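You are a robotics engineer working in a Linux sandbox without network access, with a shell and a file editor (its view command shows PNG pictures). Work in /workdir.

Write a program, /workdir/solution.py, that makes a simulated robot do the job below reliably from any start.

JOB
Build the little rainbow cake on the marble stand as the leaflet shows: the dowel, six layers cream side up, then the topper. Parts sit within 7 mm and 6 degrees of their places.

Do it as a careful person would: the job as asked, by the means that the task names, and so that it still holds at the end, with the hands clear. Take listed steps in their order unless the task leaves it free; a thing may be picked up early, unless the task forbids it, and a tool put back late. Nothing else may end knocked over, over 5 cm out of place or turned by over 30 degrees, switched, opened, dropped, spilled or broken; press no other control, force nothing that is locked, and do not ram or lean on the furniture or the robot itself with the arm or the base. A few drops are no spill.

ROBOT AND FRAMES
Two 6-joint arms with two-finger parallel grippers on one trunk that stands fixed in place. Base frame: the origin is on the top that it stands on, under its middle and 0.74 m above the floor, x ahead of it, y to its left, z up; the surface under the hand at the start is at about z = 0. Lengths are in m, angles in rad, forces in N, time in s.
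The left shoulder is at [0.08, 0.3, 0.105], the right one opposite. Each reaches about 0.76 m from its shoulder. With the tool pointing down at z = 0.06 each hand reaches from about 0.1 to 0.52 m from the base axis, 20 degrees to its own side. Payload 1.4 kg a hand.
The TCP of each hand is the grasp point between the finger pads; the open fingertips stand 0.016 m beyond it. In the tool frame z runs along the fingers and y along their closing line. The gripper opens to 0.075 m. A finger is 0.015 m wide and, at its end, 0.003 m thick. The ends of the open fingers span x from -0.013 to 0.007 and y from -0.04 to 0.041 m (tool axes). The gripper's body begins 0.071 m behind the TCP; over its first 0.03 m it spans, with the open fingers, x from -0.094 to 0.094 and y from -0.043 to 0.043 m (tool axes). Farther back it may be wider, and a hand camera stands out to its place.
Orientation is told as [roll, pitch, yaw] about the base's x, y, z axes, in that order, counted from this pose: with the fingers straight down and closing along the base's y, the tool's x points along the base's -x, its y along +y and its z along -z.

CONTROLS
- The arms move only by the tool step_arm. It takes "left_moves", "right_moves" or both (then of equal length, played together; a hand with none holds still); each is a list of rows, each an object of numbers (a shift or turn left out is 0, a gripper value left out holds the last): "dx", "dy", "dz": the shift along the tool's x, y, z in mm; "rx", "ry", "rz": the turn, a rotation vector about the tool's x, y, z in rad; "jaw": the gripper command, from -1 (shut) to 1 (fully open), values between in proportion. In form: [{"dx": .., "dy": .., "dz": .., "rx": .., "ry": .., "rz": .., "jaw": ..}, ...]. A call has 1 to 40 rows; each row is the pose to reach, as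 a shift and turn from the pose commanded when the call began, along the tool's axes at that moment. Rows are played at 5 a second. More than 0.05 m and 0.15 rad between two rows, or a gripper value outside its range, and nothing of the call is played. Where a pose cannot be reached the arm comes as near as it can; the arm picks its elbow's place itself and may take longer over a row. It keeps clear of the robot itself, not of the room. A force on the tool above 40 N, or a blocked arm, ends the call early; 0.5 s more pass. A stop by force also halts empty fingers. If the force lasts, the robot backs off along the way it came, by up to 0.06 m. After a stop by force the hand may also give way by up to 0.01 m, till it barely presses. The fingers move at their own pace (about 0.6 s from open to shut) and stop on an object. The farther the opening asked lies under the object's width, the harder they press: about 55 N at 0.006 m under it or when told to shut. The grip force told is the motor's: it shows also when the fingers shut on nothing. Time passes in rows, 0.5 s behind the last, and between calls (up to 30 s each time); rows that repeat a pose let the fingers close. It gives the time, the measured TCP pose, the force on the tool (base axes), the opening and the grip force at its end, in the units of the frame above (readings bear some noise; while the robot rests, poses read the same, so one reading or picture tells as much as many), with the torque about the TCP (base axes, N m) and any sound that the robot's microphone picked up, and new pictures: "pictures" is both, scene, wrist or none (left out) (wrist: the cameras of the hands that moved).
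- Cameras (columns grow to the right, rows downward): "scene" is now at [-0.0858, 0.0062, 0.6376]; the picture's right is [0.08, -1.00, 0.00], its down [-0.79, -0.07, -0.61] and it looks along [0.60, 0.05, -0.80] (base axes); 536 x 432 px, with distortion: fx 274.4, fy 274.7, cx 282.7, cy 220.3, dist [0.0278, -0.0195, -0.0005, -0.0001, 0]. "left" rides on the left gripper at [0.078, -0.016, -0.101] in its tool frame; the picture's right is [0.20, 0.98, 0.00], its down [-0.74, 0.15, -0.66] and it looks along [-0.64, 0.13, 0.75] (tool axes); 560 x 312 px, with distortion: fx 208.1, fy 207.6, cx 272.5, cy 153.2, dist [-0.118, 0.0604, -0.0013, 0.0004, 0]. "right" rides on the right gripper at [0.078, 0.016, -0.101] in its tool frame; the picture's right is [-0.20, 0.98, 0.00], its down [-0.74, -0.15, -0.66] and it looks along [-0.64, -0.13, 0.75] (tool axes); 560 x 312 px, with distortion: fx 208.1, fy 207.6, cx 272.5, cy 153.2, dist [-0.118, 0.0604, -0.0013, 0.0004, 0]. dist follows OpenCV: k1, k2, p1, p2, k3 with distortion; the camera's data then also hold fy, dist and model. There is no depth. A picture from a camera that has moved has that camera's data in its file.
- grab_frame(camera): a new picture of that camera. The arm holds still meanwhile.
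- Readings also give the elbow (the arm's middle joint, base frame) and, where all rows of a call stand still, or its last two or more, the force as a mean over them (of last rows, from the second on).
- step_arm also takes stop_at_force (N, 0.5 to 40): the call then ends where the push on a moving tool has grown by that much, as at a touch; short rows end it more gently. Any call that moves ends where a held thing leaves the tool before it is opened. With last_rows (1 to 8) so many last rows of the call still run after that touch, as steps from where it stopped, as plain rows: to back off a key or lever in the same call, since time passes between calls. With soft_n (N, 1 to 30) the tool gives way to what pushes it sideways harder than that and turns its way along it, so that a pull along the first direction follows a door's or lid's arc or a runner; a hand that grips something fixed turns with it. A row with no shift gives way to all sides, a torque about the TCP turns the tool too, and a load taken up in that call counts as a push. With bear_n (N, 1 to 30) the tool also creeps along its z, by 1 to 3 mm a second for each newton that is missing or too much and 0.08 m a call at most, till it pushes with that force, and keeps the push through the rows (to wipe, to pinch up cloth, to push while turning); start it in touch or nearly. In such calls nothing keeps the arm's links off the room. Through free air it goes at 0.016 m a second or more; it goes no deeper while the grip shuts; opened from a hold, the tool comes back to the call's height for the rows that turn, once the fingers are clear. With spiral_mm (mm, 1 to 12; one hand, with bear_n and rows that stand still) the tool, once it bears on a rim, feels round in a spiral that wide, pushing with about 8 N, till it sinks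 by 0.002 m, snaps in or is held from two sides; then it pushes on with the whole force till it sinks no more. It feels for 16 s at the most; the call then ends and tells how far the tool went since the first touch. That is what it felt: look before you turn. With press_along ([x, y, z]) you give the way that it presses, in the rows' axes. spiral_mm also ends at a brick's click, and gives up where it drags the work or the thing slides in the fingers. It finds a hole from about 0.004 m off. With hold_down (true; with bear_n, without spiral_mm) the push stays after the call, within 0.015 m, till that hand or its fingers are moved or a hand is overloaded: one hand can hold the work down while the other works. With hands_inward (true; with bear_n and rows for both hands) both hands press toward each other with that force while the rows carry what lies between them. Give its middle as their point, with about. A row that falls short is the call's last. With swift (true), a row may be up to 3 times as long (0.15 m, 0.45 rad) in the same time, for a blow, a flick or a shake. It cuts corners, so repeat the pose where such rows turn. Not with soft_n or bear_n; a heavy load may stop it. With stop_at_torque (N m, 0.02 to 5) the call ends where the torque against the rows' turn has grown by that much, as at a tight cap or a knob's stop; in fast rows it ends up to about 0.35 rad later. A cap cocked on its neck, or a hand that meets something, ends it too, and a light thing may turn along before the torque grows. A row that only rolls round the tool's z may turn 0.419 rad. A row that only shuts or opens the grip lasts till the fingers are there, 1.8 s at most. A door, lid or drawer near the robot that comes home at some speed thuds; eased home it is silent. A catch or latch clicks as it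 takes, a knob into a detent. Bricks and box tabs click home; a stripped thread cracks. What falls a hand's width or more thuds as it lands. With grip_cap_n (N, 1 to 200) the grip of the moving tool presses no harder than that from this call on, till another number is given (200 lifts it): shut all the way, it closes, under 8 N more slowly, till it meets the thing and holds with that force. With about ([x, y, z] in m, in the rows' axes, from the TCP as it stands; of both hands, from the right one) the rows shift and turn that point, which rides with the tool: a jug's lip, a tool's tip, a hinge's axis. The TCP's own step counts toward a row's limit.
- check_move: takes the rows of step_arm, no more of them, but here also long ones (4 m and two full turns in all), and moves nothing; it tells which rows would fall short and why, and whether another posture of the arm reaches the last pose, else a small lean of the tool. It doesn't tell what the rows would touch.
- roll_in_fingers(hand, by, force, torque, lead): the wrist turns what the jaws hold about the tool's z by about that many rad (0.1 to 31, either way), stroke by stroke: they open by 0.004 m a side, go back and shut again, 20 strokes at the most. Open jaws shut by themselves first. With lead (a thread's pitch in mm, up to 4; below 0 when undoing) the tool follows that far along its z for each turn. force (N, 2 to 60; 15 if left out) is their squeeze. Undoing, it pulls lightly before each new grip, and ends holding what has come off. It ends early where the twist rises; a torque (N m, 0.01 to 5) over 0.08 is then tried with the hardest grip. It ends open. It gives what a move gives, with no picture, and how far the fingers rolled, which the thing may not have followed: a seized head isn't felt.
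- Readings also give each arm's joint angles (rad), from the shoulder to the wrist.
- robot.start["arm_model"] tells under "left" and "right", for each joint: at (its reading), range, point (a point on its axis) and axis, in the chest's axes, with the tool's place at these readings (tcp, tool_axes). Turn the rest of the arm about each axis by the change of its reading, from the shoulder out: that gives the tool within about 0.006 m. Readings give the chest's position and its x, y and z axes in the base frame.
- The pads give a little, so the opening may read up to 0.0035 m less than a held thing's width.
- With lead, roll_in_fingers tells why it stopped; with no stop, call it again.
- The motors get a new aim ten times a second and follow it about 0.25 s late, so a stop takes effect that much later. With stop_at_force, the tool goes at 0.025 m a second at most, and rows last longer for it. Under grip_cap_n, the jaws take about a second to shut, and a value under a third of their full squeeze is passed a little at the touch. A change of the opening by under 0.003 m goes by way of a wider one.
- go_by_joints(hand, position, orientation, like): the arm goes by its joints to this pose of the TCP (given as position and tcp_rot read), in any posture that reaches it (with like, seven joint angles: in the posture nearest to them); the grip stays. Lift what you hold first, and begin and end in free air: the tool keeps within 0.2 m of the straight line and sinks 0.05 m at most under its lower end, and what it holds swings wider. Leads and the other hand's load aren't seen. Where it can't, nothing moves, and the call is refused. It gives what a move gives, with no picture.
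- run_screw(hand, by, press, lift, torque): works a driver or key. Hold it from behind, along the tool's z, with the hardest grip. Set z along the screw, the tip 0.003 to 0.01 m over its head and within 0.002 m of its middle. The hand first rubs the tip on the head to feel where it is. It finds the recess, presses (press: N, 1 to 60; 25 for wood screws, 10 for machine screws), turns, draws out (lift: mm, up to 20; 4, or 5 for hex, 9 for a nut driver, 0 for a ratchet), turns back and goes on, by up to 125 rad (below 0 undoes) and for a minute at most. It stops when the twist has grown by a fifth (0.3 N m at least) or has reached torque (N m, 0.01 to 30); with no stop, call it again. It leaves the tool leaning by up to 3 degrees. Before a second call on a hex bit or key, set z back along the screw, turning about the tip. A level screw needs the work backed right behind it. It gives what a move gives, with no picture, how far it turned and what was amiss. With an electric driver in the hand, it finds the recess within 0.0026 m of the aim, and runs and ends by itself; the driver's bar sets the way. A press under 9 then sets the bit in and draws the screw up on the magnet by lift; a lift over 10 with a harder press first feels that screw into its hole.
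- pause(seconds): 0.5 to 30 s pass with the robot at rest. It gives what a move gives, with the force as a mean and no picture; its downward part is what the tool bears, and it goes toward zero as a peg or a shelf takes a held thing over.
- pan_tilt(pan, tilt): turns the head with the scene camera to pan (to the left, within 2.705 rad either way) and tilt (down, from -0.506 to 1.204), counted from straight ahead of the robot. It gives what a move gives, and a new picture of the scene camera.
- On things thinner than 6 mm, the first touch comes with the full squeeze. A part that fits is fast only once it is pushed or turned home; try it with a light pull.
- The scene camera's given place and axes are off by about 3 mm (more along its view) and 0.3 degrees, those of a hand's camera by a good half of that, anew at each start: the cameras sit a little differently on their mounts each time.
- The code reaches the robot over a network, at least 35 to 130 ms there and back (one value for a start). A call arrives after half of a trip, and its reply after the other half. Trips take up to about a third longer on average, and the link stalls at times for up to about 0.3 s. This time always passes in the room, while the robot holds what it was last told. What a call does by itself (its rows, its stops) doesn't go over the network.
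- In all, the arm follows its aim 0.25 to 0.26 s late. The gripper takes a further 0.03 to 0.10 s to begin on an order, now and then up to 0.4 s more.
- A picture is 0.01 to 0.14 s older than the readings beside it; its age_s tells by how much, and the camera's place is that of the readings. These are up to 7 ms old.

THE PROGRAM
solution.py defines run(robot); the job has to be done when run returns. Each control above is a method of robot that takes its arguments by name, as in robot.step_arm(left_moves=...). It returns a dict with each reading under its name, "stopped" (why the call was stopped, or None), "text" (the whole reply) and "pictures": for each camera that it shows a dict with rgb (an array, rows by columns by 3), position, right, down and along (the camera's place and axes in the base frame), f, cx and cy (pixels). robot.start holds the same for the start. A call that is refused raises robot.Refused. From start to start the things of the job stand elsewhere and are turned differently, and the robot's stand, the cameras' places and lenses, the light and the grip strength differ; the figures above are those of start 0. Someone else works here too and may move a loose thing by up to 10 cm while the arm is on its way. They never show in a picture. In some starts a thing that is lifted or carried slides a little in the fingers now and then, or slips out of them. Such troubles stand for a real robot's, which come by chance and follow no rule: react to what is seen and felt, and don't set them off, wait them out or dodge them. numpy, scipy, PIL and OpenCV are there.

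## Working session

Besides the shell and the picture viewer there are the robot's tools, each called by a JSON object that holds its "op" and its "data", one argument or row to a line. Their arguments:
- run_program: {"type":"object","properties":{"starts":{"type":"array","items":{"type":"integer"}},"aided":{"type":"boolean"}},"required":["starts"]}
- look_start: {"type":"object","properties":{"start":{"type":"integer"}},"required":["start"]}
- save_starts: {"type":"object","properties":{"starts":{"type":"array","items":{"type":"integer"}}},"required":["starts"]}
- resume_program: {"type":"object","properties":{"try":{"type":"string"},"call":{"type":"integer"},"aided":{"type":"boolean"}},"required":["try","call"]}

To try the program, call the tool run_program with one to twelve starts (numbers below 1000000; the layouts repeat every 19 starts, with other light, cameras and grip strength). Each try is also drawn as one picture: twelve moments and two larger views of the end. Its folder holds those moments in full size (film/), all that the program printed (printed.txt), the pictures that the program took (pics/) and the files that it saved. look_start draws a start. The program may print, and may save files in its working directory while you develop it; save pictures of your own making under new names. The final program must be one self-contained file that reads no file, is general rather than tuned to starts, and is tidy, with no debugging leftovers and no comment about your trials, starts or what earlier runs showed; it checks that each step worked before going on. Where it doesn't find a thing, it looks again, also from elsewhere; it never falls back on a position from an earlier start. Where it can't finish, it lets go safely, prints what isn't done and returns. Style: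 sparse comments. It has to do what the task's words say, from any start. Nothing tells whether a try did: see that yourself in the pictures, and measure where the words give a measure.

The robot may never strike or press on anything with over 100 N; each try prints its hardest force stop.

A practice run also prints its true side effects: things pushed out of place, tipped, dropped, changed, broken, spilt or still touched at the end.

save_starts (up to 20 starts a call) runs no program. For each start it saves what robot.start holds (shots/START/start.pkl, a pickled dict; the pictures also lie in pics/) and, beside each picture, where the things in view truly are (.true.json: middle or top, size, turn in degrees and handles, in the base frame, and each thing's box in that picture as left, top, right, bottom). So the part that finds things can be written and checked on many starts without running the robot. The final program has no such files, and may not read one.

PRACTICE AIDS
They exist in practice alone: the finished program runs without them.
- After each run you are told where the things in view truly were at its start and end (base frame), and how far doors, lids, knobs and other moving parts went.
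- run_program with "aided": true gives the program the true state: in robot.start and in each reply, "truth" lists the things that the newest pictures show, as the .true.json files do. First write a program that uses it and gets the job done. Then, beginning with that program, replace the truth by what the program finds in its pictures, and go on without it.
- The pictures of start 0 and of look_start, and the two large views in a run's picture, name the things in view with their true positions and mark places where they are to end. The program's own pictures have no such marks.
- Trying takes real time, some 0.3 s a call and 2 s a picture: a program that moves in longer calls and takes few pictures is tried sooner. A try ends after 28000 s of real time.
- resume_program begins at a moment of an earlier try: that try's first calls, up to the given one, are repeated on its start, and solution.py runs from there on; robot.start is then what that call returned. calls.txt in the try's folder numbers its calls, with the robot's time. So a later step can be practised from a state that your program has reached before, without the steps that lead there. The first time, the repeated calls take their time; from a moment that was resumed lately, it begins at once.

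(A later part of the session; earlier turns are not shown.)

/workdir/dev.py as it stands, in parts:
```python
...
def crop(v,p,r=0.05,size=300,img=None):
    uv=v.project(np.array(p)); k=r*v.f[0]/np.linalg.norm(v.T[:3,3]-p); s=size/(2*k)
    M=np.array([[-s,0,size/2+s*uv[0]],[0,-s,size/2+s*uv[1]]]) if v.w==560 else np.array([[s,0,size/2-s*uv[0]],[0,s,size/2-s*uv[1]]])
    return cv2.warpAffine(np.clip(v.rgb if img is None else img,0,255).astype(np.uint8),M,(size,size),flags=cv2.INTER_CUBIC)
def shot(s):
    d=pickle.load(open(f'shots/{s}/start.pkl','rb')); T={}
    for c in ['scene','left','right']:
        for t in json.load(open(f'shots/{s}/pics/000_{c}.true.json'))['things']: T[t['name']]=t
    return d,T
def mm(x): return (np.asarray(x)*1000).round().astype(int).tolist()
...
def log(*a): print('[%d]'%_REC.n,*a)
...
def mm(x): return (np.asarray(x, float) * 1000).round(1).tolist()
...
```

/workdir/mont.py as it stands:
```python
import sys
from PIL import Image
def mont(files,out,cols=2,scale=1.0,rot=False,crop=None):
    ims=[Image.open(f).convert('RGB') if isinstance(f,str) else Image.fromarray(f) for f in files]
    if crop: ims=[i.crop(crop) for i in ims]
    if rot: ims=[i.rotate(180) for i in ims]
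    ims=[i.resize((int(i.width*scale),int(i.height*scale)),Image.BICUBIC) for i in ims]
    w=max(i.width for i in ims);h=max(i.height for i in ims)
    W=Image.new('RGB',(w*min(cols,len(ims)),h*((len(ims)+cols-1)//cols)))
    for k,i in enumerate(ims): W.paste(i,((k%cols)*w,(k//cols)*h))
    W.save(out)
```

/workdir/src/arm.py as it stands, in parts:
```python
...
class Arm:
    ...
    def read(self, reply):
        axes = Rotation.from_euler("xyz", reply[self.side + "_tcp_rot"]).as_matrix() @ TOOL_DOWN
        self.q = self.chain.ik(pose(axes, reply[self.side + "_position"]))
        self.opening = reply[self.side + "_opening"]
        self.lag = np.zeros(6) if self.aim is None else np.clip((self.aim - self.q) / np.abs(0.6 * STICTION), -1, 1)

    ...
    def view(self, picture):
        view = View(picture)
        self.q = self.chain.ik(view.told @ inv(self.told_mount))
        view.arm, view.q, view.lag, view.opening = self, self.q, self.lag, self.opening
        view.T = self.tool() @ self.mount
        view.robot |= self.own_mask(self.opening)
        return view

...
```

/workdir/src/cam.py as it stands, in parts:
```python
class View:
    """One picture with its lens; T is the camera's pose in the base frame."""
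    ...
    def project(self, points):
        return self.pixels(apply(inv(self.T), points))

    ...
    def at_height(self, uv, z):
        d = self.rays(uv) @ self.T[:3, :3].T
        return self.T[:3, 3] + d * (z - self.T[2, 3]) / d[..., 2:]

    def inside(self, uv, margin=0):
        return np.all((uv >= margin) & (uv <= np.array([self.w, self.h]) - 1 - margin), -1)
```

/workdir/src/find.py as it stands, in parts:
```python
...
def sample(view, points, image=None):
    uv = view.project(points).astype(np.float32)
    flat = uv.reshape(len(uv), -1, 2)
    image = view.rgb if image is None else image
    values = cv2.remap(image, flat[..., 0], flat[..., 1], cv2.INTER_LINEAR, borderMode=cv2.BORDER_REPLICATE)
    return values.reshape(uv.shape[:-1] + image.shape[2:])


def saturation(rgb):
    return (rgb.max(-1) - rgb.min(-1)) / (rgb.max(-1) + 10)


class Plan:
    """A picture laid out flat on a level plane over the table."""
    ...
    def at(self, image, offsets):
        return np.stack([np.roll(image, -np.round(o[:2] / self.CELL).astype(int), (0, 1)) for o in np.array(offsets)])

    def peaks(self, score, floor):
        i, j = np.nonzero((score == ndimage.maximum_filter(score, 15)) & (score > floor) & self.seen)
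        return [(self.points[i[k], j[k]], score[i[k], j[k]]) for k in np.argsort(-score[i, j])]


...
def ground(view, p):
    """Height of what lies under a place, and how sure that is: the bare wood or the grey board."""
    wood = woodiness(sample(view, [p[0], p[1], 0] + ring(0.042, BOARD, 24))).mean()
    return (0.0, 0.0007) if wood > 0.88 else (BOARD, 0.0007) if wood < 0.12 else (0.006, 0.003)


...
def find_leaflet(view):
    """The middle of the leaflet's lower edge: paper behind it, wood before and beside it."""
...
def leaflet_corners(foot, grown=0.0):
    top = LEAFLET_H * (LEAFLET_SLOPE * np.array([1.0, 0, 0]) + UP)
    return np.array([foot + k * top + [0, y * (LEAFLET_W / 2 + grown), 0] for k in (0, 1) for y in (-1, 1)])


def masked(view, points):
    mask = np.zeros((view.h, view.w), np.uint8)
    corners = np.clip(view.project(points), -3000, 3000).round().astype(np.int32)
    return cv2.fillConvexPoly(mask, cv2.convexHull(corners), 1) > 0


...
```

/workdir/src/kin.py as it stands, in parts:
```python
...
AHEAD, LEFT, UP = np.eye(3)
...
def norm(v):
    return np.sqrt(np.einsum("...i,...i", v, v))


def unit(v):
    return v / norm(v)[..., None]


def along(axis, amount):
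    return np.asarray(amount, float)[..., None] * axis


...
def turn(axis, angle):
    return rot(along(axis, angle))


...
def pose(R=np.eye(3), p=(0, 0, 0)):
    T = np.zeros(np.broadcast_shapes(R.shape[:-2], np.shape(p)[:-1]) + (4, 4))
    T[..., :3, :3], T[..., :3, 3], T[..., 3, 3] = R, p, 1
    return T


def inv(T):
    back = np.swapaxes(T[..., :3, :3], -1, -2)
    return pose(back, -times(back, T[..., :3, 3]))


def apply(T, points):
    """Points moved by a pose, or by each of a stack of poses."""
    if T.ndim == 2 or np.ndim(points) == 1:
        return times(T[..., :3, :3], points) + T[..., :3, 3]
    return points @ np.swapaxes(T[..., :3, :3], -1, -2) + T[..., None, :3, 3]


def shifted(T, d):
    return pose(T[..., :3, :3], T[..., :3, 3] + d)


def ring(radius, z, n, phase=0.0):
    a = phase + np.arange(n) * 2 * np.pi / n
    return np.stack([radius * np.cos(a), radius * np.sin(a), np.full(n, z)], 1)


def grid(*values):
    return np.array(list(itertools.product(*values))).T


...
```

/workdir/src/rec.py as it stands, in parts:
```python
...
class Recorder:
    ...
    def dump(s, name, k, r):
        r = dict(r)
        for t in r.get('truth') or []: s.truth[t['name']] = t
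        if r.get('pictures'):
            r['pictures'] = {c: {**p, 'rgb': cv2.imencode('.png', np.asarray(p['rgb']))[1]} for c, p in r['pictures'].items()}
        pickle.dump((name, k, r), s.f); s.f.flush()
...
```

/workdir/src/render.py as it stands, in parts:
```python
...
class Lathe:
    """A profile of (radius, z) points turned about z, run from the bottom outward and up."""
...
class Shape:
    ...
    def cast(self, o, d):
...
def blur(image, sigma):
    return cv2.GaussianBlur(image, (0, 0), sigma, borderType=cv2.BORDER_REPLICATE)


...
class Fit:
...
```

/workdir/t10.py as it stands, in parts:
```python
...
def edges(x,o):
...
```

View /workdir/v/a.png

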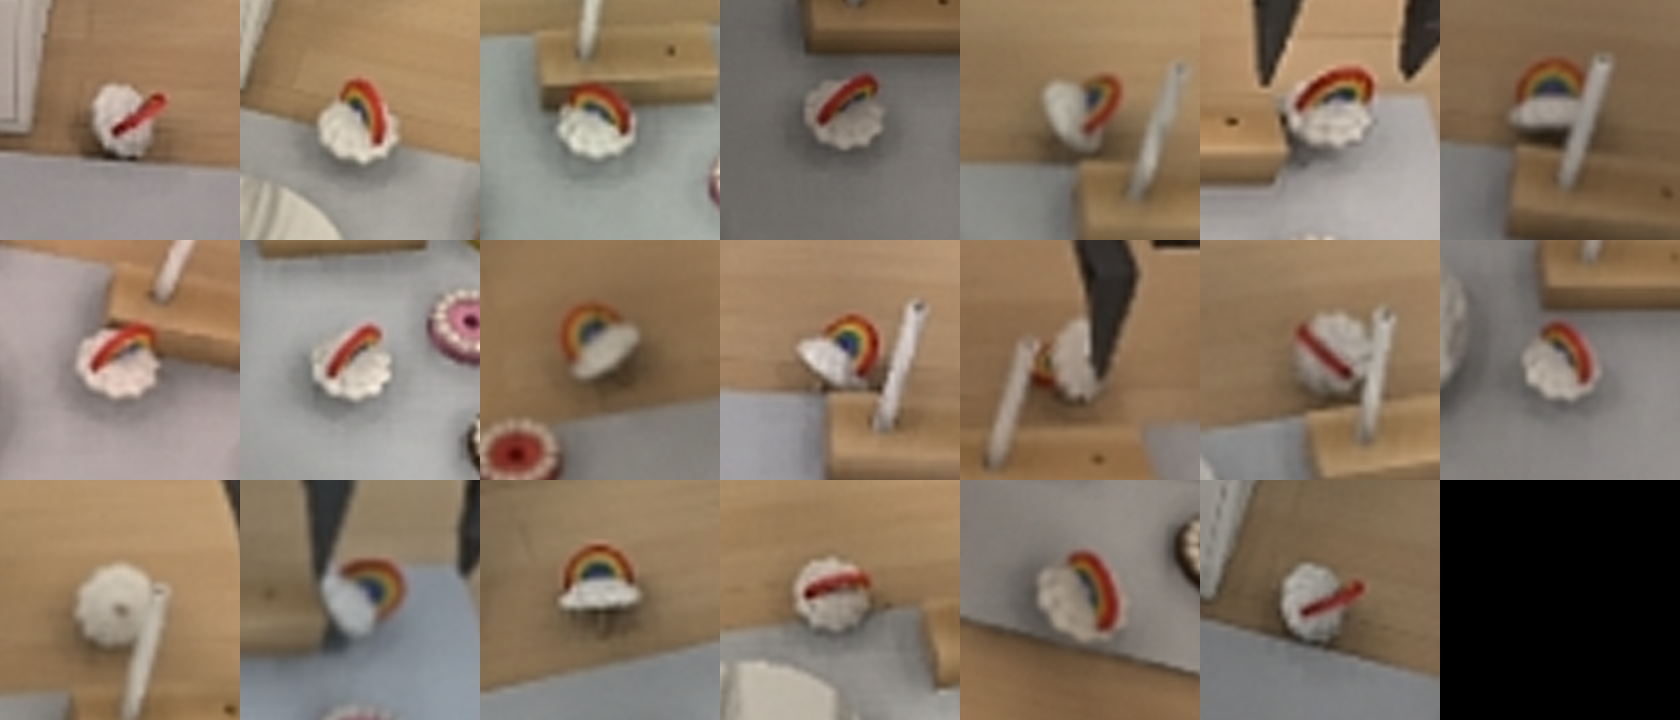

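```bash
cd /workdir && cat > src/topper.py <<'E'


PIN_L, CLOUD_R, ARCH_Z, ARCH_R, ARCH_T, TOPPER_H = 0.0225, 0.0245, 0.0395, 0.0218, 0.0056, 0.061
TOPPER_MIDDLE = 0.036 * UP
BANDS = np.linspace(0.0043, ARCH_R, 7)
ARCH = Lathe([*((r, -ARCH_T / 2) for r in BANDS), *((r, ARCH_T / 2) for r in BANDS[::-1]), (BANDS[0], -ARCH_T / 2)],
             [3, 4, 5, 6, 7, 8, 8, 8, 7, 6, 5, 4, 3, 3], pose(turn(AHEAD, np.pi / 2), ARCH_Z * UP), -0.012)
CLOUD = Lathe([(0, PIN_L), (0.0235, PIN_L), (CLOUD_R, 0.0265), (0.0234, 0.0303), (0.021, 0.033), (0.0146, 0.0384), (0, 0.0404)],
              [1, 0, 0, 0, 0, 0])
TOPPER = Shape([ARCH, CLOUD, Lathe([(0, 0), (0.0017, 0.003), (0.0017, PIN_L)], [2, 2])],
               [(0.0003, 0), (0.024, PIN_L), (CLOUD_R, 0.03)])
TOPPER.hull = np.vstack([TOPPER.hull] + [apply(ARCH.frame, ring(ARCH_R, side * ARCH_T / 2, 20)[:11]) for side in (1, -1)])
ON_PIN, ON_ARCH = np.radians(44), np.radians(124)


def tipped(toward, tilt, spin):
    return turn(UP, toward) @ turn(LEFT, tilt) @ turn(UP, spin)


def circle(n, whole=2 * np.pi):
    return np.arange(n) * whole / n


RESTING = np.vstack([tipped(*grid([0], [0], circle(12, np.pi))), tipped(*grid(circle(10), [ON_PIN / 2], circle(6, np.pi))),
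                     tipped(*grid(circle(18), [ON_PIN], circle(6, np.pi))), tipped(*grid(circle(24), [ON_ARCH], [np.pi / 2]))])


def edge_tensor(image, faint):
    """Strength and doubled direction of the edges, the strength levelled off above faint."""
    gv, gu = np.gradient(image, axis=(0, 1))
    uu, vv, uv = (blur((a * b).sum(-1), 0.5) for a, b in ((gu, gu), (gv, gv), (gu, gv)))
    return np.stack([uu + vv, uu - vv, 2 * uv]) / (uu + vv + faint ** 2)


def hues(rgb):
    """How plain, how red and how green or blue each pixel is."""
    red, green, blue = np.moveaxis(np.log(rgb + 10), -1, 0)
    return np.clip([(0.36 - saturation(rgb)) / 0.14, (red - 1.4 * green + 0.4 * blue - 0.2) / 0.35,
                    (np.maximum(green, blue) - red - 0.08) / 0.2], 0, 1)


def guess_topper(view, middle, reach, hidden, turns=RESTING):
    """Poses near a place, best first, whose outline and colours agree with the picture."""
    cell, half = 0.002, 19
    ray = middle - view.T[:3, 3]
    side = unit(np.cross(ray, UP))
    steps = np.arange(-half - reach // cell, half + reach // cell + 1) * cell
    plane = middle + along(side, steps) + along(np.cross(unit(ray), side), steps)[:, None]
    pixel = norm(ray) / view.f[0] / cell
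    rgb = sample(view, plane, blur(view.rgb, max(0.5 / pixel, 0.3)))
    free = (sample(view, plane, (view.robot | hidden) * 1.0) < 0.5) & view.inside(view.project(plane))
    shown = (np.vstack([hues(rgb), edge_tensor(np.log(rgb + 25), 0.06)[1:], [free]]) * free).astype(np.float32)
    inner = np.abs(steps) < (half + 0.5) * cell
    rays = unit(plane[inner][:, inner] - view.T[:3, 3])
    guesses = []
    for R in turns:
        paint = TOPPER.cast(TOPPER_MIDDLE - ray @ R, rays.reshape(-1, 3) @ R)[2].reshape(rays.shape[:2])
        kinds = np.stack([np.isin(paint, k) for k in ((0, 1), (8,), (3, 4, 5), (6, 7))], -1)
        kinds = blur(kinds.astype(np.float32), max(0.7 * pixel, 0.6))
        cloud, red, cool, warm = np.moveaxis(kinds, -1, 0)
        _, *edges = 0.8 * edge_tensor(kinds, 0.2)
        plain = 0.5 * (cloud - red - warm)
        drawn = [plain, 2 * red - cloud, 2 * cool - cloud, 2 * edges[0], 2 * edges[1],
                 -0.8 * np.maximum(plain, 0) - 0.7 * (red ** 2 + cool ** 2) - edges[0] ** 2 - edges[1] ** 2]
        score = sum(cv2.matchTemplate(a, b.astype(np.float32), cv2.TM_CCORR) for a, b in zip(shown, drawn))
        i, j = np.unravel_index(score.argmax(), score.shape)
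        guesses.append(Fit(pose(R, plane[i + half, j + half] - R @ TOPPER_MIDDLE), match=score[i, j]))
    return sorted(guesses, key=lambda guess: -guess.match)


def topper_spots(view, hidden):
    """Small things on the table with edges all round, most likely first."""
    free = ~(view.robot | hidden)
    whole, a, b = (blur(x * free, 4) for x in edge_tensor(np.log(blur(view.rgb, 0.7) + 25), 0.08))
    plan = Plan(view, 0.03)
    roundness = sample(view, plan.points, whole - np.hypot(a, b) + blur(hues(view.rgb)[1] * free, 4))
    return [p for p, _ in plan.peaks(roundness - 1.5 * plan.at(roundness, ring(0.06, 0, 16)).mean(0), 0.05)[:3]]


def find_topper(view, hidden):
    guesses = [guess_topper(view, p, 0.02, hidden)[0] for p in topper_spots(view, hidden)]
    log('topper guesses', [(mm(g.p), round(g.match)) for g in guesses])
    best = max(guesses, key=lambda guess: guess.match, default=None)
    if best is not None and best.match > 40:
        middle = apply(best.T, TOPPER_MIDDLE)
        height = middle[2] - apply(best.T, TOPPER.hull)[:, 2].min() + ground(view, middle)[0]
        return shifted(best.T, view.at_height(view.project(middle), height) - middle)
E
cat >> dev.py <<'E'
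class _REC: n=0
COL=np.array([[235,235,235],[190,190,190],[120,80,40],[120,40,160],[30,70,200],[30,150,50],[230,210,20],[240,130,20],[210,30,30]],np.uint8)
def drawing(v,shape,T,r=0.05,size=200):
    p=apply(T,TOPPER_MIDDLE)
    im=crop(v,p,r,size); uv=v.project(p); s=size/(2*r*v.f[0]/np.linalg.norm(v.T[:3,3]-p))*(-1 if v.w==560 else 1)
    g=np.stack(np.meshgrid(np.arange(size),np.arange(size)),-1); C=inv(T)@v.T
    d,n,k=shape.cast(C[:3,3],v.rays((g-size/2)/s+uv).reshape(-1,3)@C[:3,:3].T); k=k.reshape(size,size)
    b=im.copy(); b[k>=0]=COL[k[k>=0]]
    return np.hstack([im,b])
E
cat > t17.py <<'E'
exec(open('dev.py').read())
ims=[];out={}
for s in range(20):
    d,T=shot(s); v=View(d['pictures']['scene']); c=np.array(T['rainbow topper']['centre'])
    lf=find_leaflet(v); hid=np.zeros((v.h,v.w),bool)
    if lf: hid|=masked(v,leaflet_corners(lf[0],.015))
    for n,t in T.items():
        p=np.array(t['centre'])
        if 'layer' in n: hid|=masked(v,p+np.vstack([ring(.033,z,16) for z in(-.008,.008)]))
        if 'stand' in n: hid|=masked(v,p+np.vstack([ring(.08,z,24) for z in(0,.017)]))
        if 'cake dowel' in n: hid|=masked(v,p+np.vstack([ring(.011,z,16) for z in(-.036,.06)]))
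    t=time.time(); F=find_topper(v,hid); t=time.time()-t; out[s]=F
    if F is None: print(s,'none'); continue
    print(s,mm(apply(F,.0305*UP)-c),round(np.degrees(np.arccos(F[2,2]))),T['rainbow topper']['tilt'],round(np.degrees(np.arctan2(F[1,0],F[0,0]))%180),T['rainbow topper']['yaw']%180,round(t,1), mm(lf[0]-T['rainbow cake leaflet']['centre']) if lf else None)
    ims.append(drawing(v,TOPPER,F,.05,150))
pickle.dump(out,open('top_scene.pkl','wb'))
mont(ims,'v/a.png',5)
E
python3 t17.py
```

```text
[0] topper guesses [([157.1, 507.2, 59.4], 20), ([293.3, 574.4, -10.9], 25), ([273.8, 520.1, 10.7], 77)]
0 [-255.0, 481.6, 13.4] 22 44 154 151.0 2.3 [-91.0, -80.0, -131.0]
[0] topper guesses [([143.4, 502.4, 60.7], 14), ([188.5, 516.9, -7.1], 61), ([480.5, 18.7, 3.6], 299)]
1 [-1.8, 0.7, -2.5] 0 0 45 41.0 2.3 [-98.5, 45.0, -131.0]
[0] topper guesses [([292.6, 373.8, 11.8], 91), ([197.9, 468.6, 37.5], 34), ([128.4, 327.9, 61.3], 0)]
2 [-117.5, 526.0, -8.7] 44 0 39 49.0 2.3 [-96.0, -0.0, -131.0]
[0] topper guesses [([235.9, 321.1, 5.0], 83), ([154.1, 422.3, 40.9], 30), ([320.4, -186.8, 3.5], 280)]
3 [8.3, -3.3, -0.5] 0 0 120 124.0 2.2 [-83.5, -3.0, -131.0]
[0] topper guesses [([282.1, 323.4, 5.4], 99), ([526.1, -150.5, 14.3], 161), ([32.0, -334.1, 45.7], 55)]
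4 [1.5, 3.3, 5.4] 44 44 170 176.0 2.1 [-88.0, -4.5, -131.0]
[0] topper guesses [([255.5, 365.1, 15.3], 100), ([454.4, -335.4, 4.1], 252), ([47.6, -340.8, 45.7], 52)]
5 [12.7, -8.4, -2.5] 0 0 105 99.0 2.1 [-85.5, 0.5, -131.0]
[0] topper guesses [([238.2, 484.9, 14.9], 33), ([258.4, 532.7, -10.3], 69), ([327.9, 601.7, 1.1], 74)]
6 [-219.8, 679.4, 7.3] 44 44 133 89.0 2.3 [-81.0, 60.0, -131.0]
[0] topper guesses [([176.2, 487.6, 17.5], 33), ([407.8, -94.5, -13.9], 285), ([393.4, -91.4, 2.8], 275)]
7 [1.4, 2.1, -2.5] 0 0 135 131.0 2.5 [-92.5, -2.5, -131.0]
[0] topper guesses [([313.1, -207.1, 4.4], 239), ([246.9, 371.9, 10.3], 108), ([354.9, 482.0, 64.9], 19)]
8 [-2.3, 5.1, -0.5] 0 0 120 127.0 2.3 [-94.0, 9.0, -131.0]
[0] topper guesses [([235.8, 360.3, 62.6], 93), ([262.2, 365.7, 6.7], 176), ([398.7, 481.7, 12.9], 39)]
9 [-288.9, 464.1, 11.4] 22 44 0 122.0 2.4 [-84.0, -1.5, -131.0]
[0] topper guesses [([291.1, 377.2, 14.4], 96), ([191.5, 469.7, 39.0], 18), ([502.5, -107.2, 2.7], 226)]
10 [-6.7, 4.3, 5.4] 44 44 30 29.0 2.4 [-98.0, 3.0, -131.0]
[0] topper guesses [([203.6, 372.0, 15.9], 64), ([166.9, 476.6, -2.1], 27), ([45.7, 338.6, 44.6], 54)]
11 [-283.0, 644.8, 8.3] 44 125 33 141.0 2.4 [-92.5, 5.5, -131.0]
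[0] topper guesses [([249.0, 320.1, 13.7], 102), ([176.2, 464.7, -4.7], 15), ([25.2, -376.6, -1.4], 54)]
12 [-255.3, 523.1, 7.3] 44 44 39 34.0 2.4 [-89.5, -8.0, -131.0]
[0] topper guesses [([150.0, 422.9, 39.6], 21), ([230.6, 331.8, 6.1], 110), ([315.7, -174.7, 1.0], 278)]
13 [-2.1, -1.7, -0.5] 0 0 30 30.0 2.2 [-93.0, -3.5, -131.0]
[0] topper guesses [([242.7, 370.5, 12.8], 101), ([27.1, -334.2, 45.8], 58), ([335.9, 477.8, 57.5], 21)]
14 [-298.9, 566.5, 8.3] 44 123 33 104.0 2.4 [-103.0, 6.5, -131.0]
[0] topper guesses [([260.3, 376.0, 15.3], 116), ([441.7, -283.3, 16.9], 178), ([313.4, 425.3, -9.8], 113)]
15 [2.9, 3.4, -2.7] 44 44 61 68.0 2.3 [-99.5, 2.5, -131.0]
[0] topper guesses [([269.0, 269.9, 14.3], 97), ([170.2, 328.3, 38.4], 50), ([161.2, 319.1, 57.8], 35)]
16 [-284.1, 416.6, 5.3] 44 44 41 70.0 2.4 [-88.0, -3.0, -131.0]
[0] topper guesses [([230.5, 370.4, 62.6], 90), ([257.2, 376.1, 7.9], 166), ([329.5, 481.9, -4.5], 98)]
17 [-249.2, 509.3, 7.4] 22 28 0 100.0 2.4 [-88.5, 6.0, -131.0]
[0] topper guesses [([205.7, -214.8, -2.9], 267), ([283.5, 321.7, 5.2], 105), ([143.9, -321.7, 61.6], 5)]
18 [3.3, -4.4, -2.5] 0 0 15 23.0 2.3 [-84.0, 1.0, -131.0]
[0] topper guesses [([175.6, 483.8, 17.3], 23), ([308.2, 556.7, 2.6], 77), ([416.3, -43.0, 55.4], -8)]
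19 [-225.8, 537.6, 5.3] 44 44 81 151.0 2.3 [-96.0, -75.0, -131.0]
```

View /workdir/v/a.png

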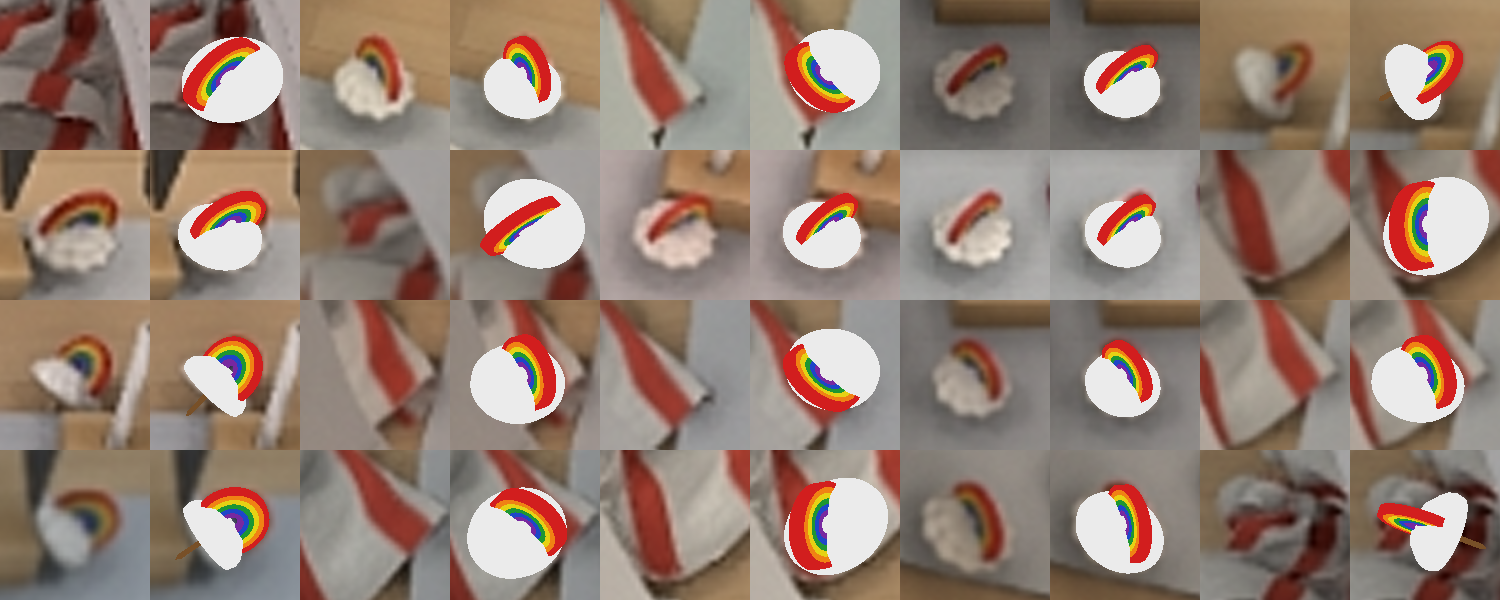

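```bash
cd /workdir && python3 - <<'E'
s=open('src/topper.py').read()
a=s.index('def topper_spots')
s=s[:a]+'''def find_cloth(view, hidden):
    """Points of the widest cluster of red stripes."""
    plan = Plan(view, 0.02)
    red = (hues(plan.rgb)[1] > 0.4) & plan.seen & (sample(view, plan.points, hidden * 1.0) < 0.5)
    labels = ndimage.label(ndimage.distance_transform_edt(~red) * plan.CELL < 0.022)[0] * red
    sizes = np.bincount(labels[red], minlength=1)
    return plan.points[labels == sizes.argmax()] if sizes.max() * plan.CELL ** 2 > 0.0015 else None


def topper_spots(view, hidden):
    """Small things on the table with edges all round, most likely first."""
    free = ~(view.robot | hidden)
    whole, a, b = (blur(x * free, 4) for x in edge_tensor(np.log(blur(view.rgb, 0.7) + 25), 0.08))
    plan = Plan(view, 0.03)
    roundness = sample(view, plan.points, whole - 0.8 * np.hypot(a, b) + blur(hues(view.rgb)[1] * free, 4))
    lone = roundness - plan.at(roundness, ring(0.06, 0, 16)).mean(0)
    return [p for p, _ in plan.peaks(lone * (plan.points[..., 0] > 0.1), 0.03)[:8]]


def find_topper(view, hidden):
    spots = sorted(topper_spots(view, hidden), key=lambda p: -guess_topper(view, p, 0.024, hidden, RESTING[::5])[0].match)
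    guesses = [guess_topper(view, p, 0.024, hidden)[0] for p in spots[:2]]
    log('topper guesses', [(mm(g.p), round(g.match)) for g in guesses])
    best = max(guesses, key=lambda guess: guess.match, default=None)
    if best is not None and best.match > 70:
        middle = apply(best.T, TOPPER_MIDDLE)
        height = middle[2] - apply(best.T, TOPPER.hull)[:, 2].min() + ground(view, middle)[0]
        return shifted(best.T, view.at_height(view.project(middle), height) - middle)
'''
open('src/topper.py','w').write(s)
s=open('t17.py').read()
s=s.replace("    t=time.time(); F=","""    cl=find_cloth(v,hid)
    if cl is not None: hid|=masked(v,(cl[::5,None]+ring(.03,0,8)).reshape(-1,3)); print(mm(cl.mean(0)-T['tea towel']['centre']),mm(cl.std(0)))
    t=time.time(); F=""")
open('t17.py','w').write(s)
E
python3 t17.py
```

```text
[-22.9, -11.3, -1.0] [47.5, 36.8, 0.0]
[0] topper guesses [([376.4, 568.8, -5.3], 45), ([711.1, 578.1, -14.6], 44)]
0 none
[-37.7, -10.7, -1.0] [43.5, 36.6, 0.0]
[0] topper guesses [([480.5, 18.7, 3.6], 299), ([482.7, 112.0, 64.3], 57)]
1 [-1.8, 0.7, -2.5] 0 0 45 41.0 2.7 [-98.5, 45.0, -131.0]
[0] topper guesses [([400.1, -152.3, -6.0], 263), ([407.6, -133.4, -2.1], 187)]
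2 [-0.6, 0.6, -2.5] 0 0 45 49.0 2.9 [-96.0, -0.0, -131.0]
[38.2, -65.8, -1.0] [48.9, 45.5, 0.0]
[0] topper guesses [([332.0, -192.9, -16.0], 278), ([320.4, -186.8, 3.5], 280)]
3 [8.3, -3.3, -0.5] 0 0 120 124.0 2.8 [-83.5, -3.0, -131.0]
[4.2, -70.4, -1.0] [24.3, 26.0, 0.0]
[0] topper guesses [([526.7, -151.1, 14.3], 172), ([357.3, 473.8, 67.9], 30)]
4 [2.1, 2.6, 5.4] 44 44 170 176.0 2.9 [-88.0, -4.5, -131.0]
[3.6, -74.6, -1.0] [26.5, 26.2, 0.0]
[0] topper guesses [([477.9, -352.9, -22.5], 241), ([454.1, -335.5, 2.7], 245)]
5 [11.1, -7.6, -2.5] 0 0 105 99.0 2.9 [-85.5, 0.5, -131.0]
[-30.6, 0.4, -1.0] [43.9, 39.7, 0.0]
[0] topper guesses [([517.9, -93.9, -4.7], 158), ([496.0, -83.4, 12.7], 157)]
6 [3.3, 7.1, 5.3] 44 44 87 89.0 2.8 [-81.0, 60.0, -131.0]
[-36.9, -2.3, -2.0] [45.2, 38.6, 0.0]
[0] topper guesses [([406.8, -94.8, -12.5], 290), ([426.1, 307.4, 40.0], 28)]
7 [1.5, 1.6, -2.5] 0 0 135 131.0 2.9 [-92.5, -2.5, -131.0]
[-4.0, -64.3, -1.0] [28.4, 26.8, 0.0]
[0] topper guesses [([313.9, -207.9, 4.5], 241), ([107.9, -608.3, 60.4], 62)]
8 [-1.5, 4.3, -0.5] 0 0 120 127.0 2.9 [-94.0, 9.0, -131.0]
[18.4, -55.2, -2.0] [45.4, 40.3, 0.0]
[0] topper guesses [([523.1, -111.9, 12.7], 188), ([719.1, 580.5, 43.3], 75)]
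9 [5.8, -1.1, 5.4] 44 44 130 122.0 2.9 [-84.0, -1.5, -131.0]
[3.6, -87.8, -1.0] [25.9, 16.3, 0.0]
[0] topper guesses [([502.5, -107.2, 2.7], 226), ([314.8, -603.9, 19.2], 64)]
10 [-6.7, 4.3, 5.4] 44 44 30 29.0 2.8 [-98.0, 3.0, -131.0]
[3.8, -84.2, -2.0] [27.4, 16.7, 0.0]
[0] topper guesses [([461.6, -294.3, 58.7], 63), ([83.2, -610.2, 63.3], 55)]
11 none
[0] topper guesses [([502.5, -226.9, -0.2], 175), ([250.4, 321.3, 12.5], 104)]
12 [-0.6, -6.4, 5.4] 44 44 30 34.0 2.7 [-89.5, -8.0, -131.0]
[0] topper guesses [([327.1, -179.4, -13.3], 273), ([316.6, -174.0, -0.2], 271)]
13 [-0.5, -2.1, -0.5] 0 0 30 30.0 2.7 [-93.0, -3.5, -131.0]
[-7.7, -72.1, -1.0] [24.3, 25.5, 0.0]
[0] topper guesses [([505.5, -204.4, 51.6], 128), ([643.0, 581.4, 62.0], 56)]
14 [-9.3, 5.8, 6.0] 124 123 90 104.0 2.7 [-103.0, 6.5, -131.0]
[-7.6, -62.8, -1.0] [25.2, 25.3, 0.0]
[0] topper guesses [([455.9, -290.4, 1.2], 183), ([438.0, -281.3, 21.0], 176)]
15 [2.9, 4.4, -2.7] 44 44 61 68.0 2.7 [-99.5, 2.5, -131.0]
[-0.9, -26.6, -1.0] [49.9, 47.6, 0.0]
[0] topper guesses [([542.3, -159.4, 1.2], 186), ([189.2, -439.4, 47.5], 36)]
16 [8.9, -2.8, -0.6] 44 44 70 70.0 2.7 [-88.0, -3.0, -131.0]
[14.9, -42.8, -2.0] [46.1, 41.2, 0.0]
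[0] topper guesses [([511.7, -130.0, -2.0], 223), ([710.1, 599.6, 41.5], 53)]
17 [-3.5, 3.6, 7.4] 22 28 90 100.0 2.7 [-88.5, 6.0, -131.0]
[0] topper guesses [([205.7, -214.8, -2.9], 267), ([284.7, 323.2, 5.2], 105)]
18 [3.3, -4.4, -2.5] 0 0 15 23.0 2.7 [-84.0, 1.0, -131.0]
[-31.1, -7.1, -1.0] [45.9, 37.1, 0.0]
[0] topper guesses [([218.2, 558.9, -7.7], 38), ([361.0, 580.8, -10.0], 36)]
19 none
```

View /workdir/v/a.png

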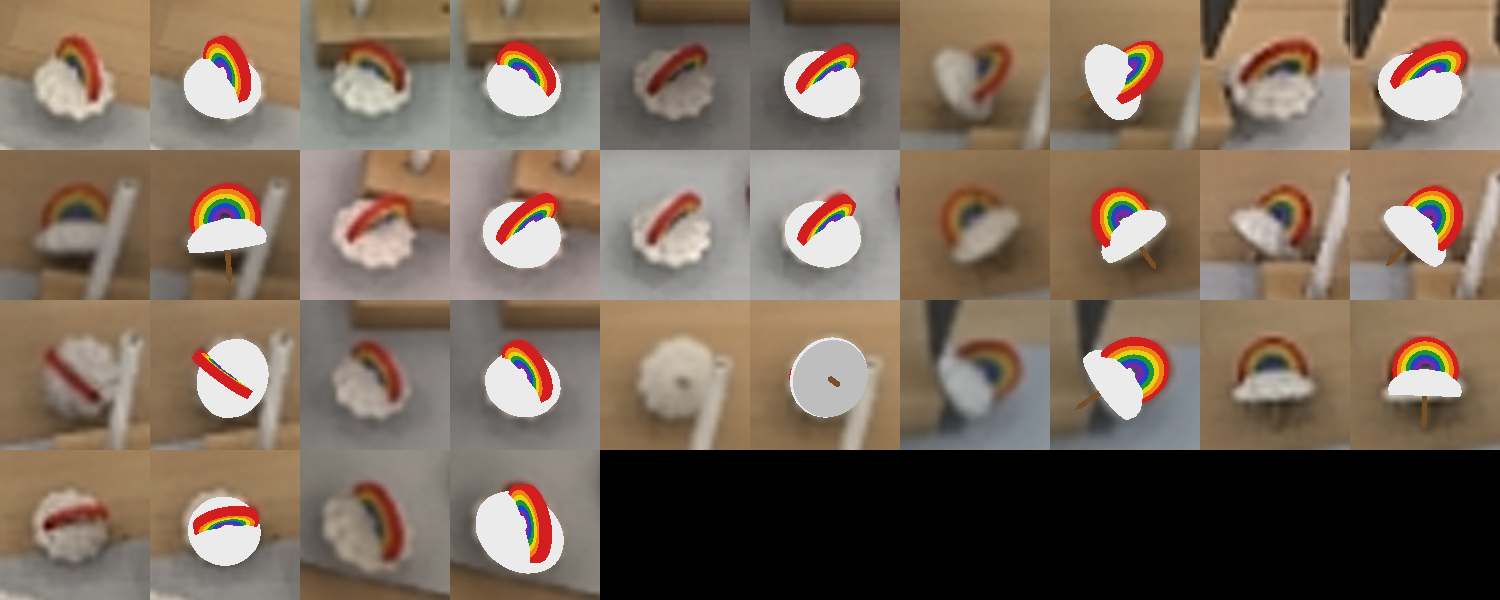

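```bash
cd /workdir && ls && wc -l src/*.py && cat build.sh && cat src/kin.py src/cam.py
```

```text
__pycache__
build.sh
det0.pkl
det1.pkl
dev.py
kin0.py
mont.py
pics
runs
shots
solution.py
src
src_old1
start0
t1.py
t10.py
t11.py
t12.py
t13.py
t14.py
t15.py
t16.py
t17.py
t2.py
t3.py
t4.py
t5.py
t6.py
t7.py
t8.py
t9.py
top_fit.pkl
top_scene.pkl
v
ws.py
  258 src/arm.py
   52 src/cam.py
   31 src/exp_base.py
  242 src/find.py
  311 src/job.py
  140 src/kin.py
   59 src/parts.py
   40 src/rec.py
  201 src/render.py
   65 src/room.py
   98 src/topper.py
 1497 total
#!/bin/bash
cd /workdir/src; cat kin.py cam.py render.py find.py $(ls topper.py 2>/dev/null) arm.py room.py parts.py job.py rec.py $@ > ../solution.py; cd ..; python3 -m py_compile solution.py
import itertools

import cv2
import numpy as np
from scipy import ndimage
from scipy.optimize import least_squares
from scipy.spatial import cKDTree
from scipy.spatial.transform import Rotation

AHEAD, LEFT, UP = np.eye(3)
TOOL_DOWN = np.diag([-1.0, 1.0, -1.0])
MOVING = [0, 1, 3, 4, 5, 6]


def norm(v):
    return np.sqrt(np.einsum("...i,...i", v, v))


def unit(v):
    return v / norm(v)[..., None]


def along(axis, amount):
    return np.asarray(amount, float)[..., None] * axis


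def rot(v):
    v = np.asarray(v, float)
    angle = norm(v)[..., None, None] + 1e-12
    K = v[..., [[0, 2, 1], [2, 0, 0], [1, 0, 0]]] * [[0, -1, 1], [1, 0, -1], [-1, 1, 0]] / angle
    return np.eye(3) + np.sin(angle) * K + (1 - np.cos(angle)) * K @ K


def turn(axis, angle):
    return rot(along(axis, angle))


def rotvec(R):
    return Rotation.from_matrix(R).as_rotvec()


def swing(a, b):
    """The shortest turn that takes direction a to b."""
    axis = np.cross(a, b) + 1e-12 * AHEAD
    return turn(unit(axis), np.arctan2(norm(axis), a @ b))


def angle_about(axis, a, b):
    flat = (a * b).sum(-1) - (a * axis).sum(-1) * (b * axis).sum(-1)
    return np.arctan2((np.cross(a, b) * axis).sum(-1), flat)


def times(R, v):
    return np.einsum("...ij,...j->...i", R, v)


def pose(R=np.eye(3), p=(0, 0, 0)):
    T = np.zeros(np.broadcast_shapes(R.shape[:-2], np.shape(p)[:-1]) + (4, 4))
    T[..., :3, :3], T[..., :3, 3], T[..., 3, 3] = R, p, 1
    return T


def inv(T):
    back = np.swapaxes(T[..., :3, :3], -1, -2)
    return pose(back, -times(back, T[..., :3, 3]))


def apply(T, points):
    """Points moved by a pose, or by each of a stack of poses."""
    if T.ndim == 2 or np.ndim(points) == 1:
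        return times(T[..., :3, :3], points) + T[..., :3, 3]
    return points @ np.swapaxes(T[..., :3, :3], -1, -2) + T[..., None, :3, 3]


def shifted(T, d):
    return pose(T[..., :3, :3], T[..., :3, 3] + d)


def ring(radius, z, n, phase=0.0):
    a = phase + np.arange(n) * 2 * np.pi / n
    return np.stack([radius * np.cos(a), radius * np.sin(a), np.full(n, z)], 1)


def grid(*values):
    return np.array(list(itertools.product(*values))).T


def tool_axes(heading, lean):
    """Fingers down, their tips swung out by lean toward the heading."""
    return turn(UP, heading) @ turn(-LEFT, lean) @ TOOL_DOWN


class Chain:
    """A turning foot, three parallel hinges and two wrist axes that cross."""

    def __init__(self, model, chest):
        self.at = np.array(model["at"])[MOVING]
        self.low, self.high = np.array(model["range"])[MOVING].T
        self.points = apply(chest, np.array(model["point"])[MOVING])
        self.axes = unit(np.array(model["axis"])[MOVING] @ chest[:3, :3].T)
        self.tool = chest @ pose(rot(rotvec(np.array(model["tool_axes"]).T)), model["tcp"])
        self.foot = self.points[0]
        self.points[4] += self.axes[4] * ((self.points[5] - self.points[4]) @ self.axes[4])

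    def frames(self, q):
        turns = turn(self.axes, q - self.at)
        steps = pose(turns, self.points - times(turns, self.points))
        for i in range(1, 6):
            steps[..., i, :, :] = steps[..., i - 1, :, :] @ steps[..., i, :, :]
        R = steps[..., :3, :3]
        return steps[..., 5, :, :] @ self.tool, times(R, self.points) + steps[..., :3, 3], times(R, self.axes)

    def fk(self, q):
        return self.frames(q)[0]

    def jacobian(self, q):
        T, points, axes = self.frames(q)
        return T, np.vstack([np.cross(axes, T[:3, 3] - points).T, axes.T])

    def bearing(self, p):
        return angle_about(UP, AHEAD, p - self.foot)

    def ik(self, goal):
        """Joint angles for the goal, limits aside; NaN where it is too far."""
        _, shoulder, elbow, wrist, cross, _ = self.points
        spin, hinge, _, _, side, roll = self.axes
        moved = goal @ inv(self.tool)
        heading = angle_about(spin, cross - self.foot, apply(moved, cross) - self.foot)
        moved = pose(turn(spin, -heading), self.foot) @ shifted(moved, -self.foot)
        new_roll = moved[..., :3, :3] @ roll
        new_side = unit(np.cross(hinge, new_roll)) * np.sign(np.cross(hinge, roll) @ side)
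        pitch = angle_about(hinge, side, new_side)
        span = apply(moved, cross) - turn(hinge, pitch) @ (cross - wrist) - shoulder
        upper, fore = elbow - shoulder, wrist - elbow
        cosine = (norm(span) ** 2 - upper @ upper - fore @ fore) / (2 * norm(upper) * norm(fore))
        bend = np.arccos(np.where(np.abs(cosine) < 1, cosine, np.nan)) - angle_about(hinge, upper, fore)
        lift = angle_about(hinge, upper + turn(hinge, bend) @ fore, span)
        return self.at + np.stack([heading, lift, bend, pitch - lift - bend,
                                   angle_about(new_side, turn(hinge, pitch) @ roll, new_roll),
                                   angle_about(new_roll, new_side, moved[..., :3, :3] @ side)], -1)


class View:
    """One picture with its lens; T is the camera's pose in the base frame."""

    def __init__(self, picture):
        self.rgb = np.asarray(picture["rgb"], np.float32)
        self.h, self.w = self.rgb.shape[:2]
        self.f = np.array([picture["f"], picture.get("fy", picture["f"])])
        self.c = np.array([picture["cx"], picture["cy"]])
        self.dist = np.array(picture.get("dist", np.zeros(5)), float)
        axes = np.array([picture["right"], picture["down"], picture["along"]]).T
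        self.told = pose(Rotation.from_matrix(axes).as_matrix(), picture["position"])
        self.T = self.told
        self.white = np.percentile(self.rgb.min(-1), 90)
        self.robot = self.dark_masses()

    def dark_masses(self):
        """Mask of the robot's black parts."""
        smooth = cv2.GaussianBlur(self.rgb, (0, 0), 0.8)
        high, low = smooth.max(-1), smooth.min(-1)
        dark = ((high < 0.5 * self.white) & (high - low < 0.2 * high + 4)).astype(np.uint8)
        _, labels, stats, _ = cv2.connectedComponentsWithStats(cv2.morphologyEx(dark, cv2.MORPH_OPEN, np.ones((3, 3))))
        large = stats[:, cv2.CC_STAT_AREA] > 700
        large[0] = False
        return cv2.dilate(large[labels].astype(np.uint8), np.ones((5, 5))) > 0

    def pixels(self, local):
        x, y = np.moveaxis(np.clip(local[..., :2] / np.maximum(local[..., 2:], 1e-3), -3, 3), -1, 0)
        k1, k2, p1, p2, k3 = self.dist
        r2 = x * x + y * y
        k = 1 + r2 * (k1 + r2 * (k2 + r2 * k3))
        u = x * k + 2 * p1 * x * y + p2 * (r2 + 2 * x * x)
        v = y * k + p1 * (r2 + 2 * y * y) + 2 * p2 * x * y
        return np.stack([u, v], -1) * self.f + self.c

    def project(self, points):
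        return self.pixels(apply(inv(self.T), points))

    def rays(self, uv):
        """Unit rays in the camera's axes."""
        uv = np.asarray(uv, float)
        K = np.array([[self.f[0], 0, self.c[0]], [0, self.f[1], self.c[1]], [0, 0, 1]])
        xy = cv2.undistortPoints(uv.reshape(-1, 1, 2), K, self.dist).reshape(uv.shape)
        return unit(np.concatenate([xy, np.ones(uv.shape[:-1] + (1,))], -1))

    def at_height(self, uv, z):
        d = self.rays(uv) @ self.T[:3, :3].T
        return self.T[:3, 3] + d * (z - self.T[2, 3]) / d[..., 2:]

    def inside(self, uv, margin=0):
        return np.all((uv >= margin) & (uv <= np.array([self.w, self.h]) - 1 - margin), -1)
```

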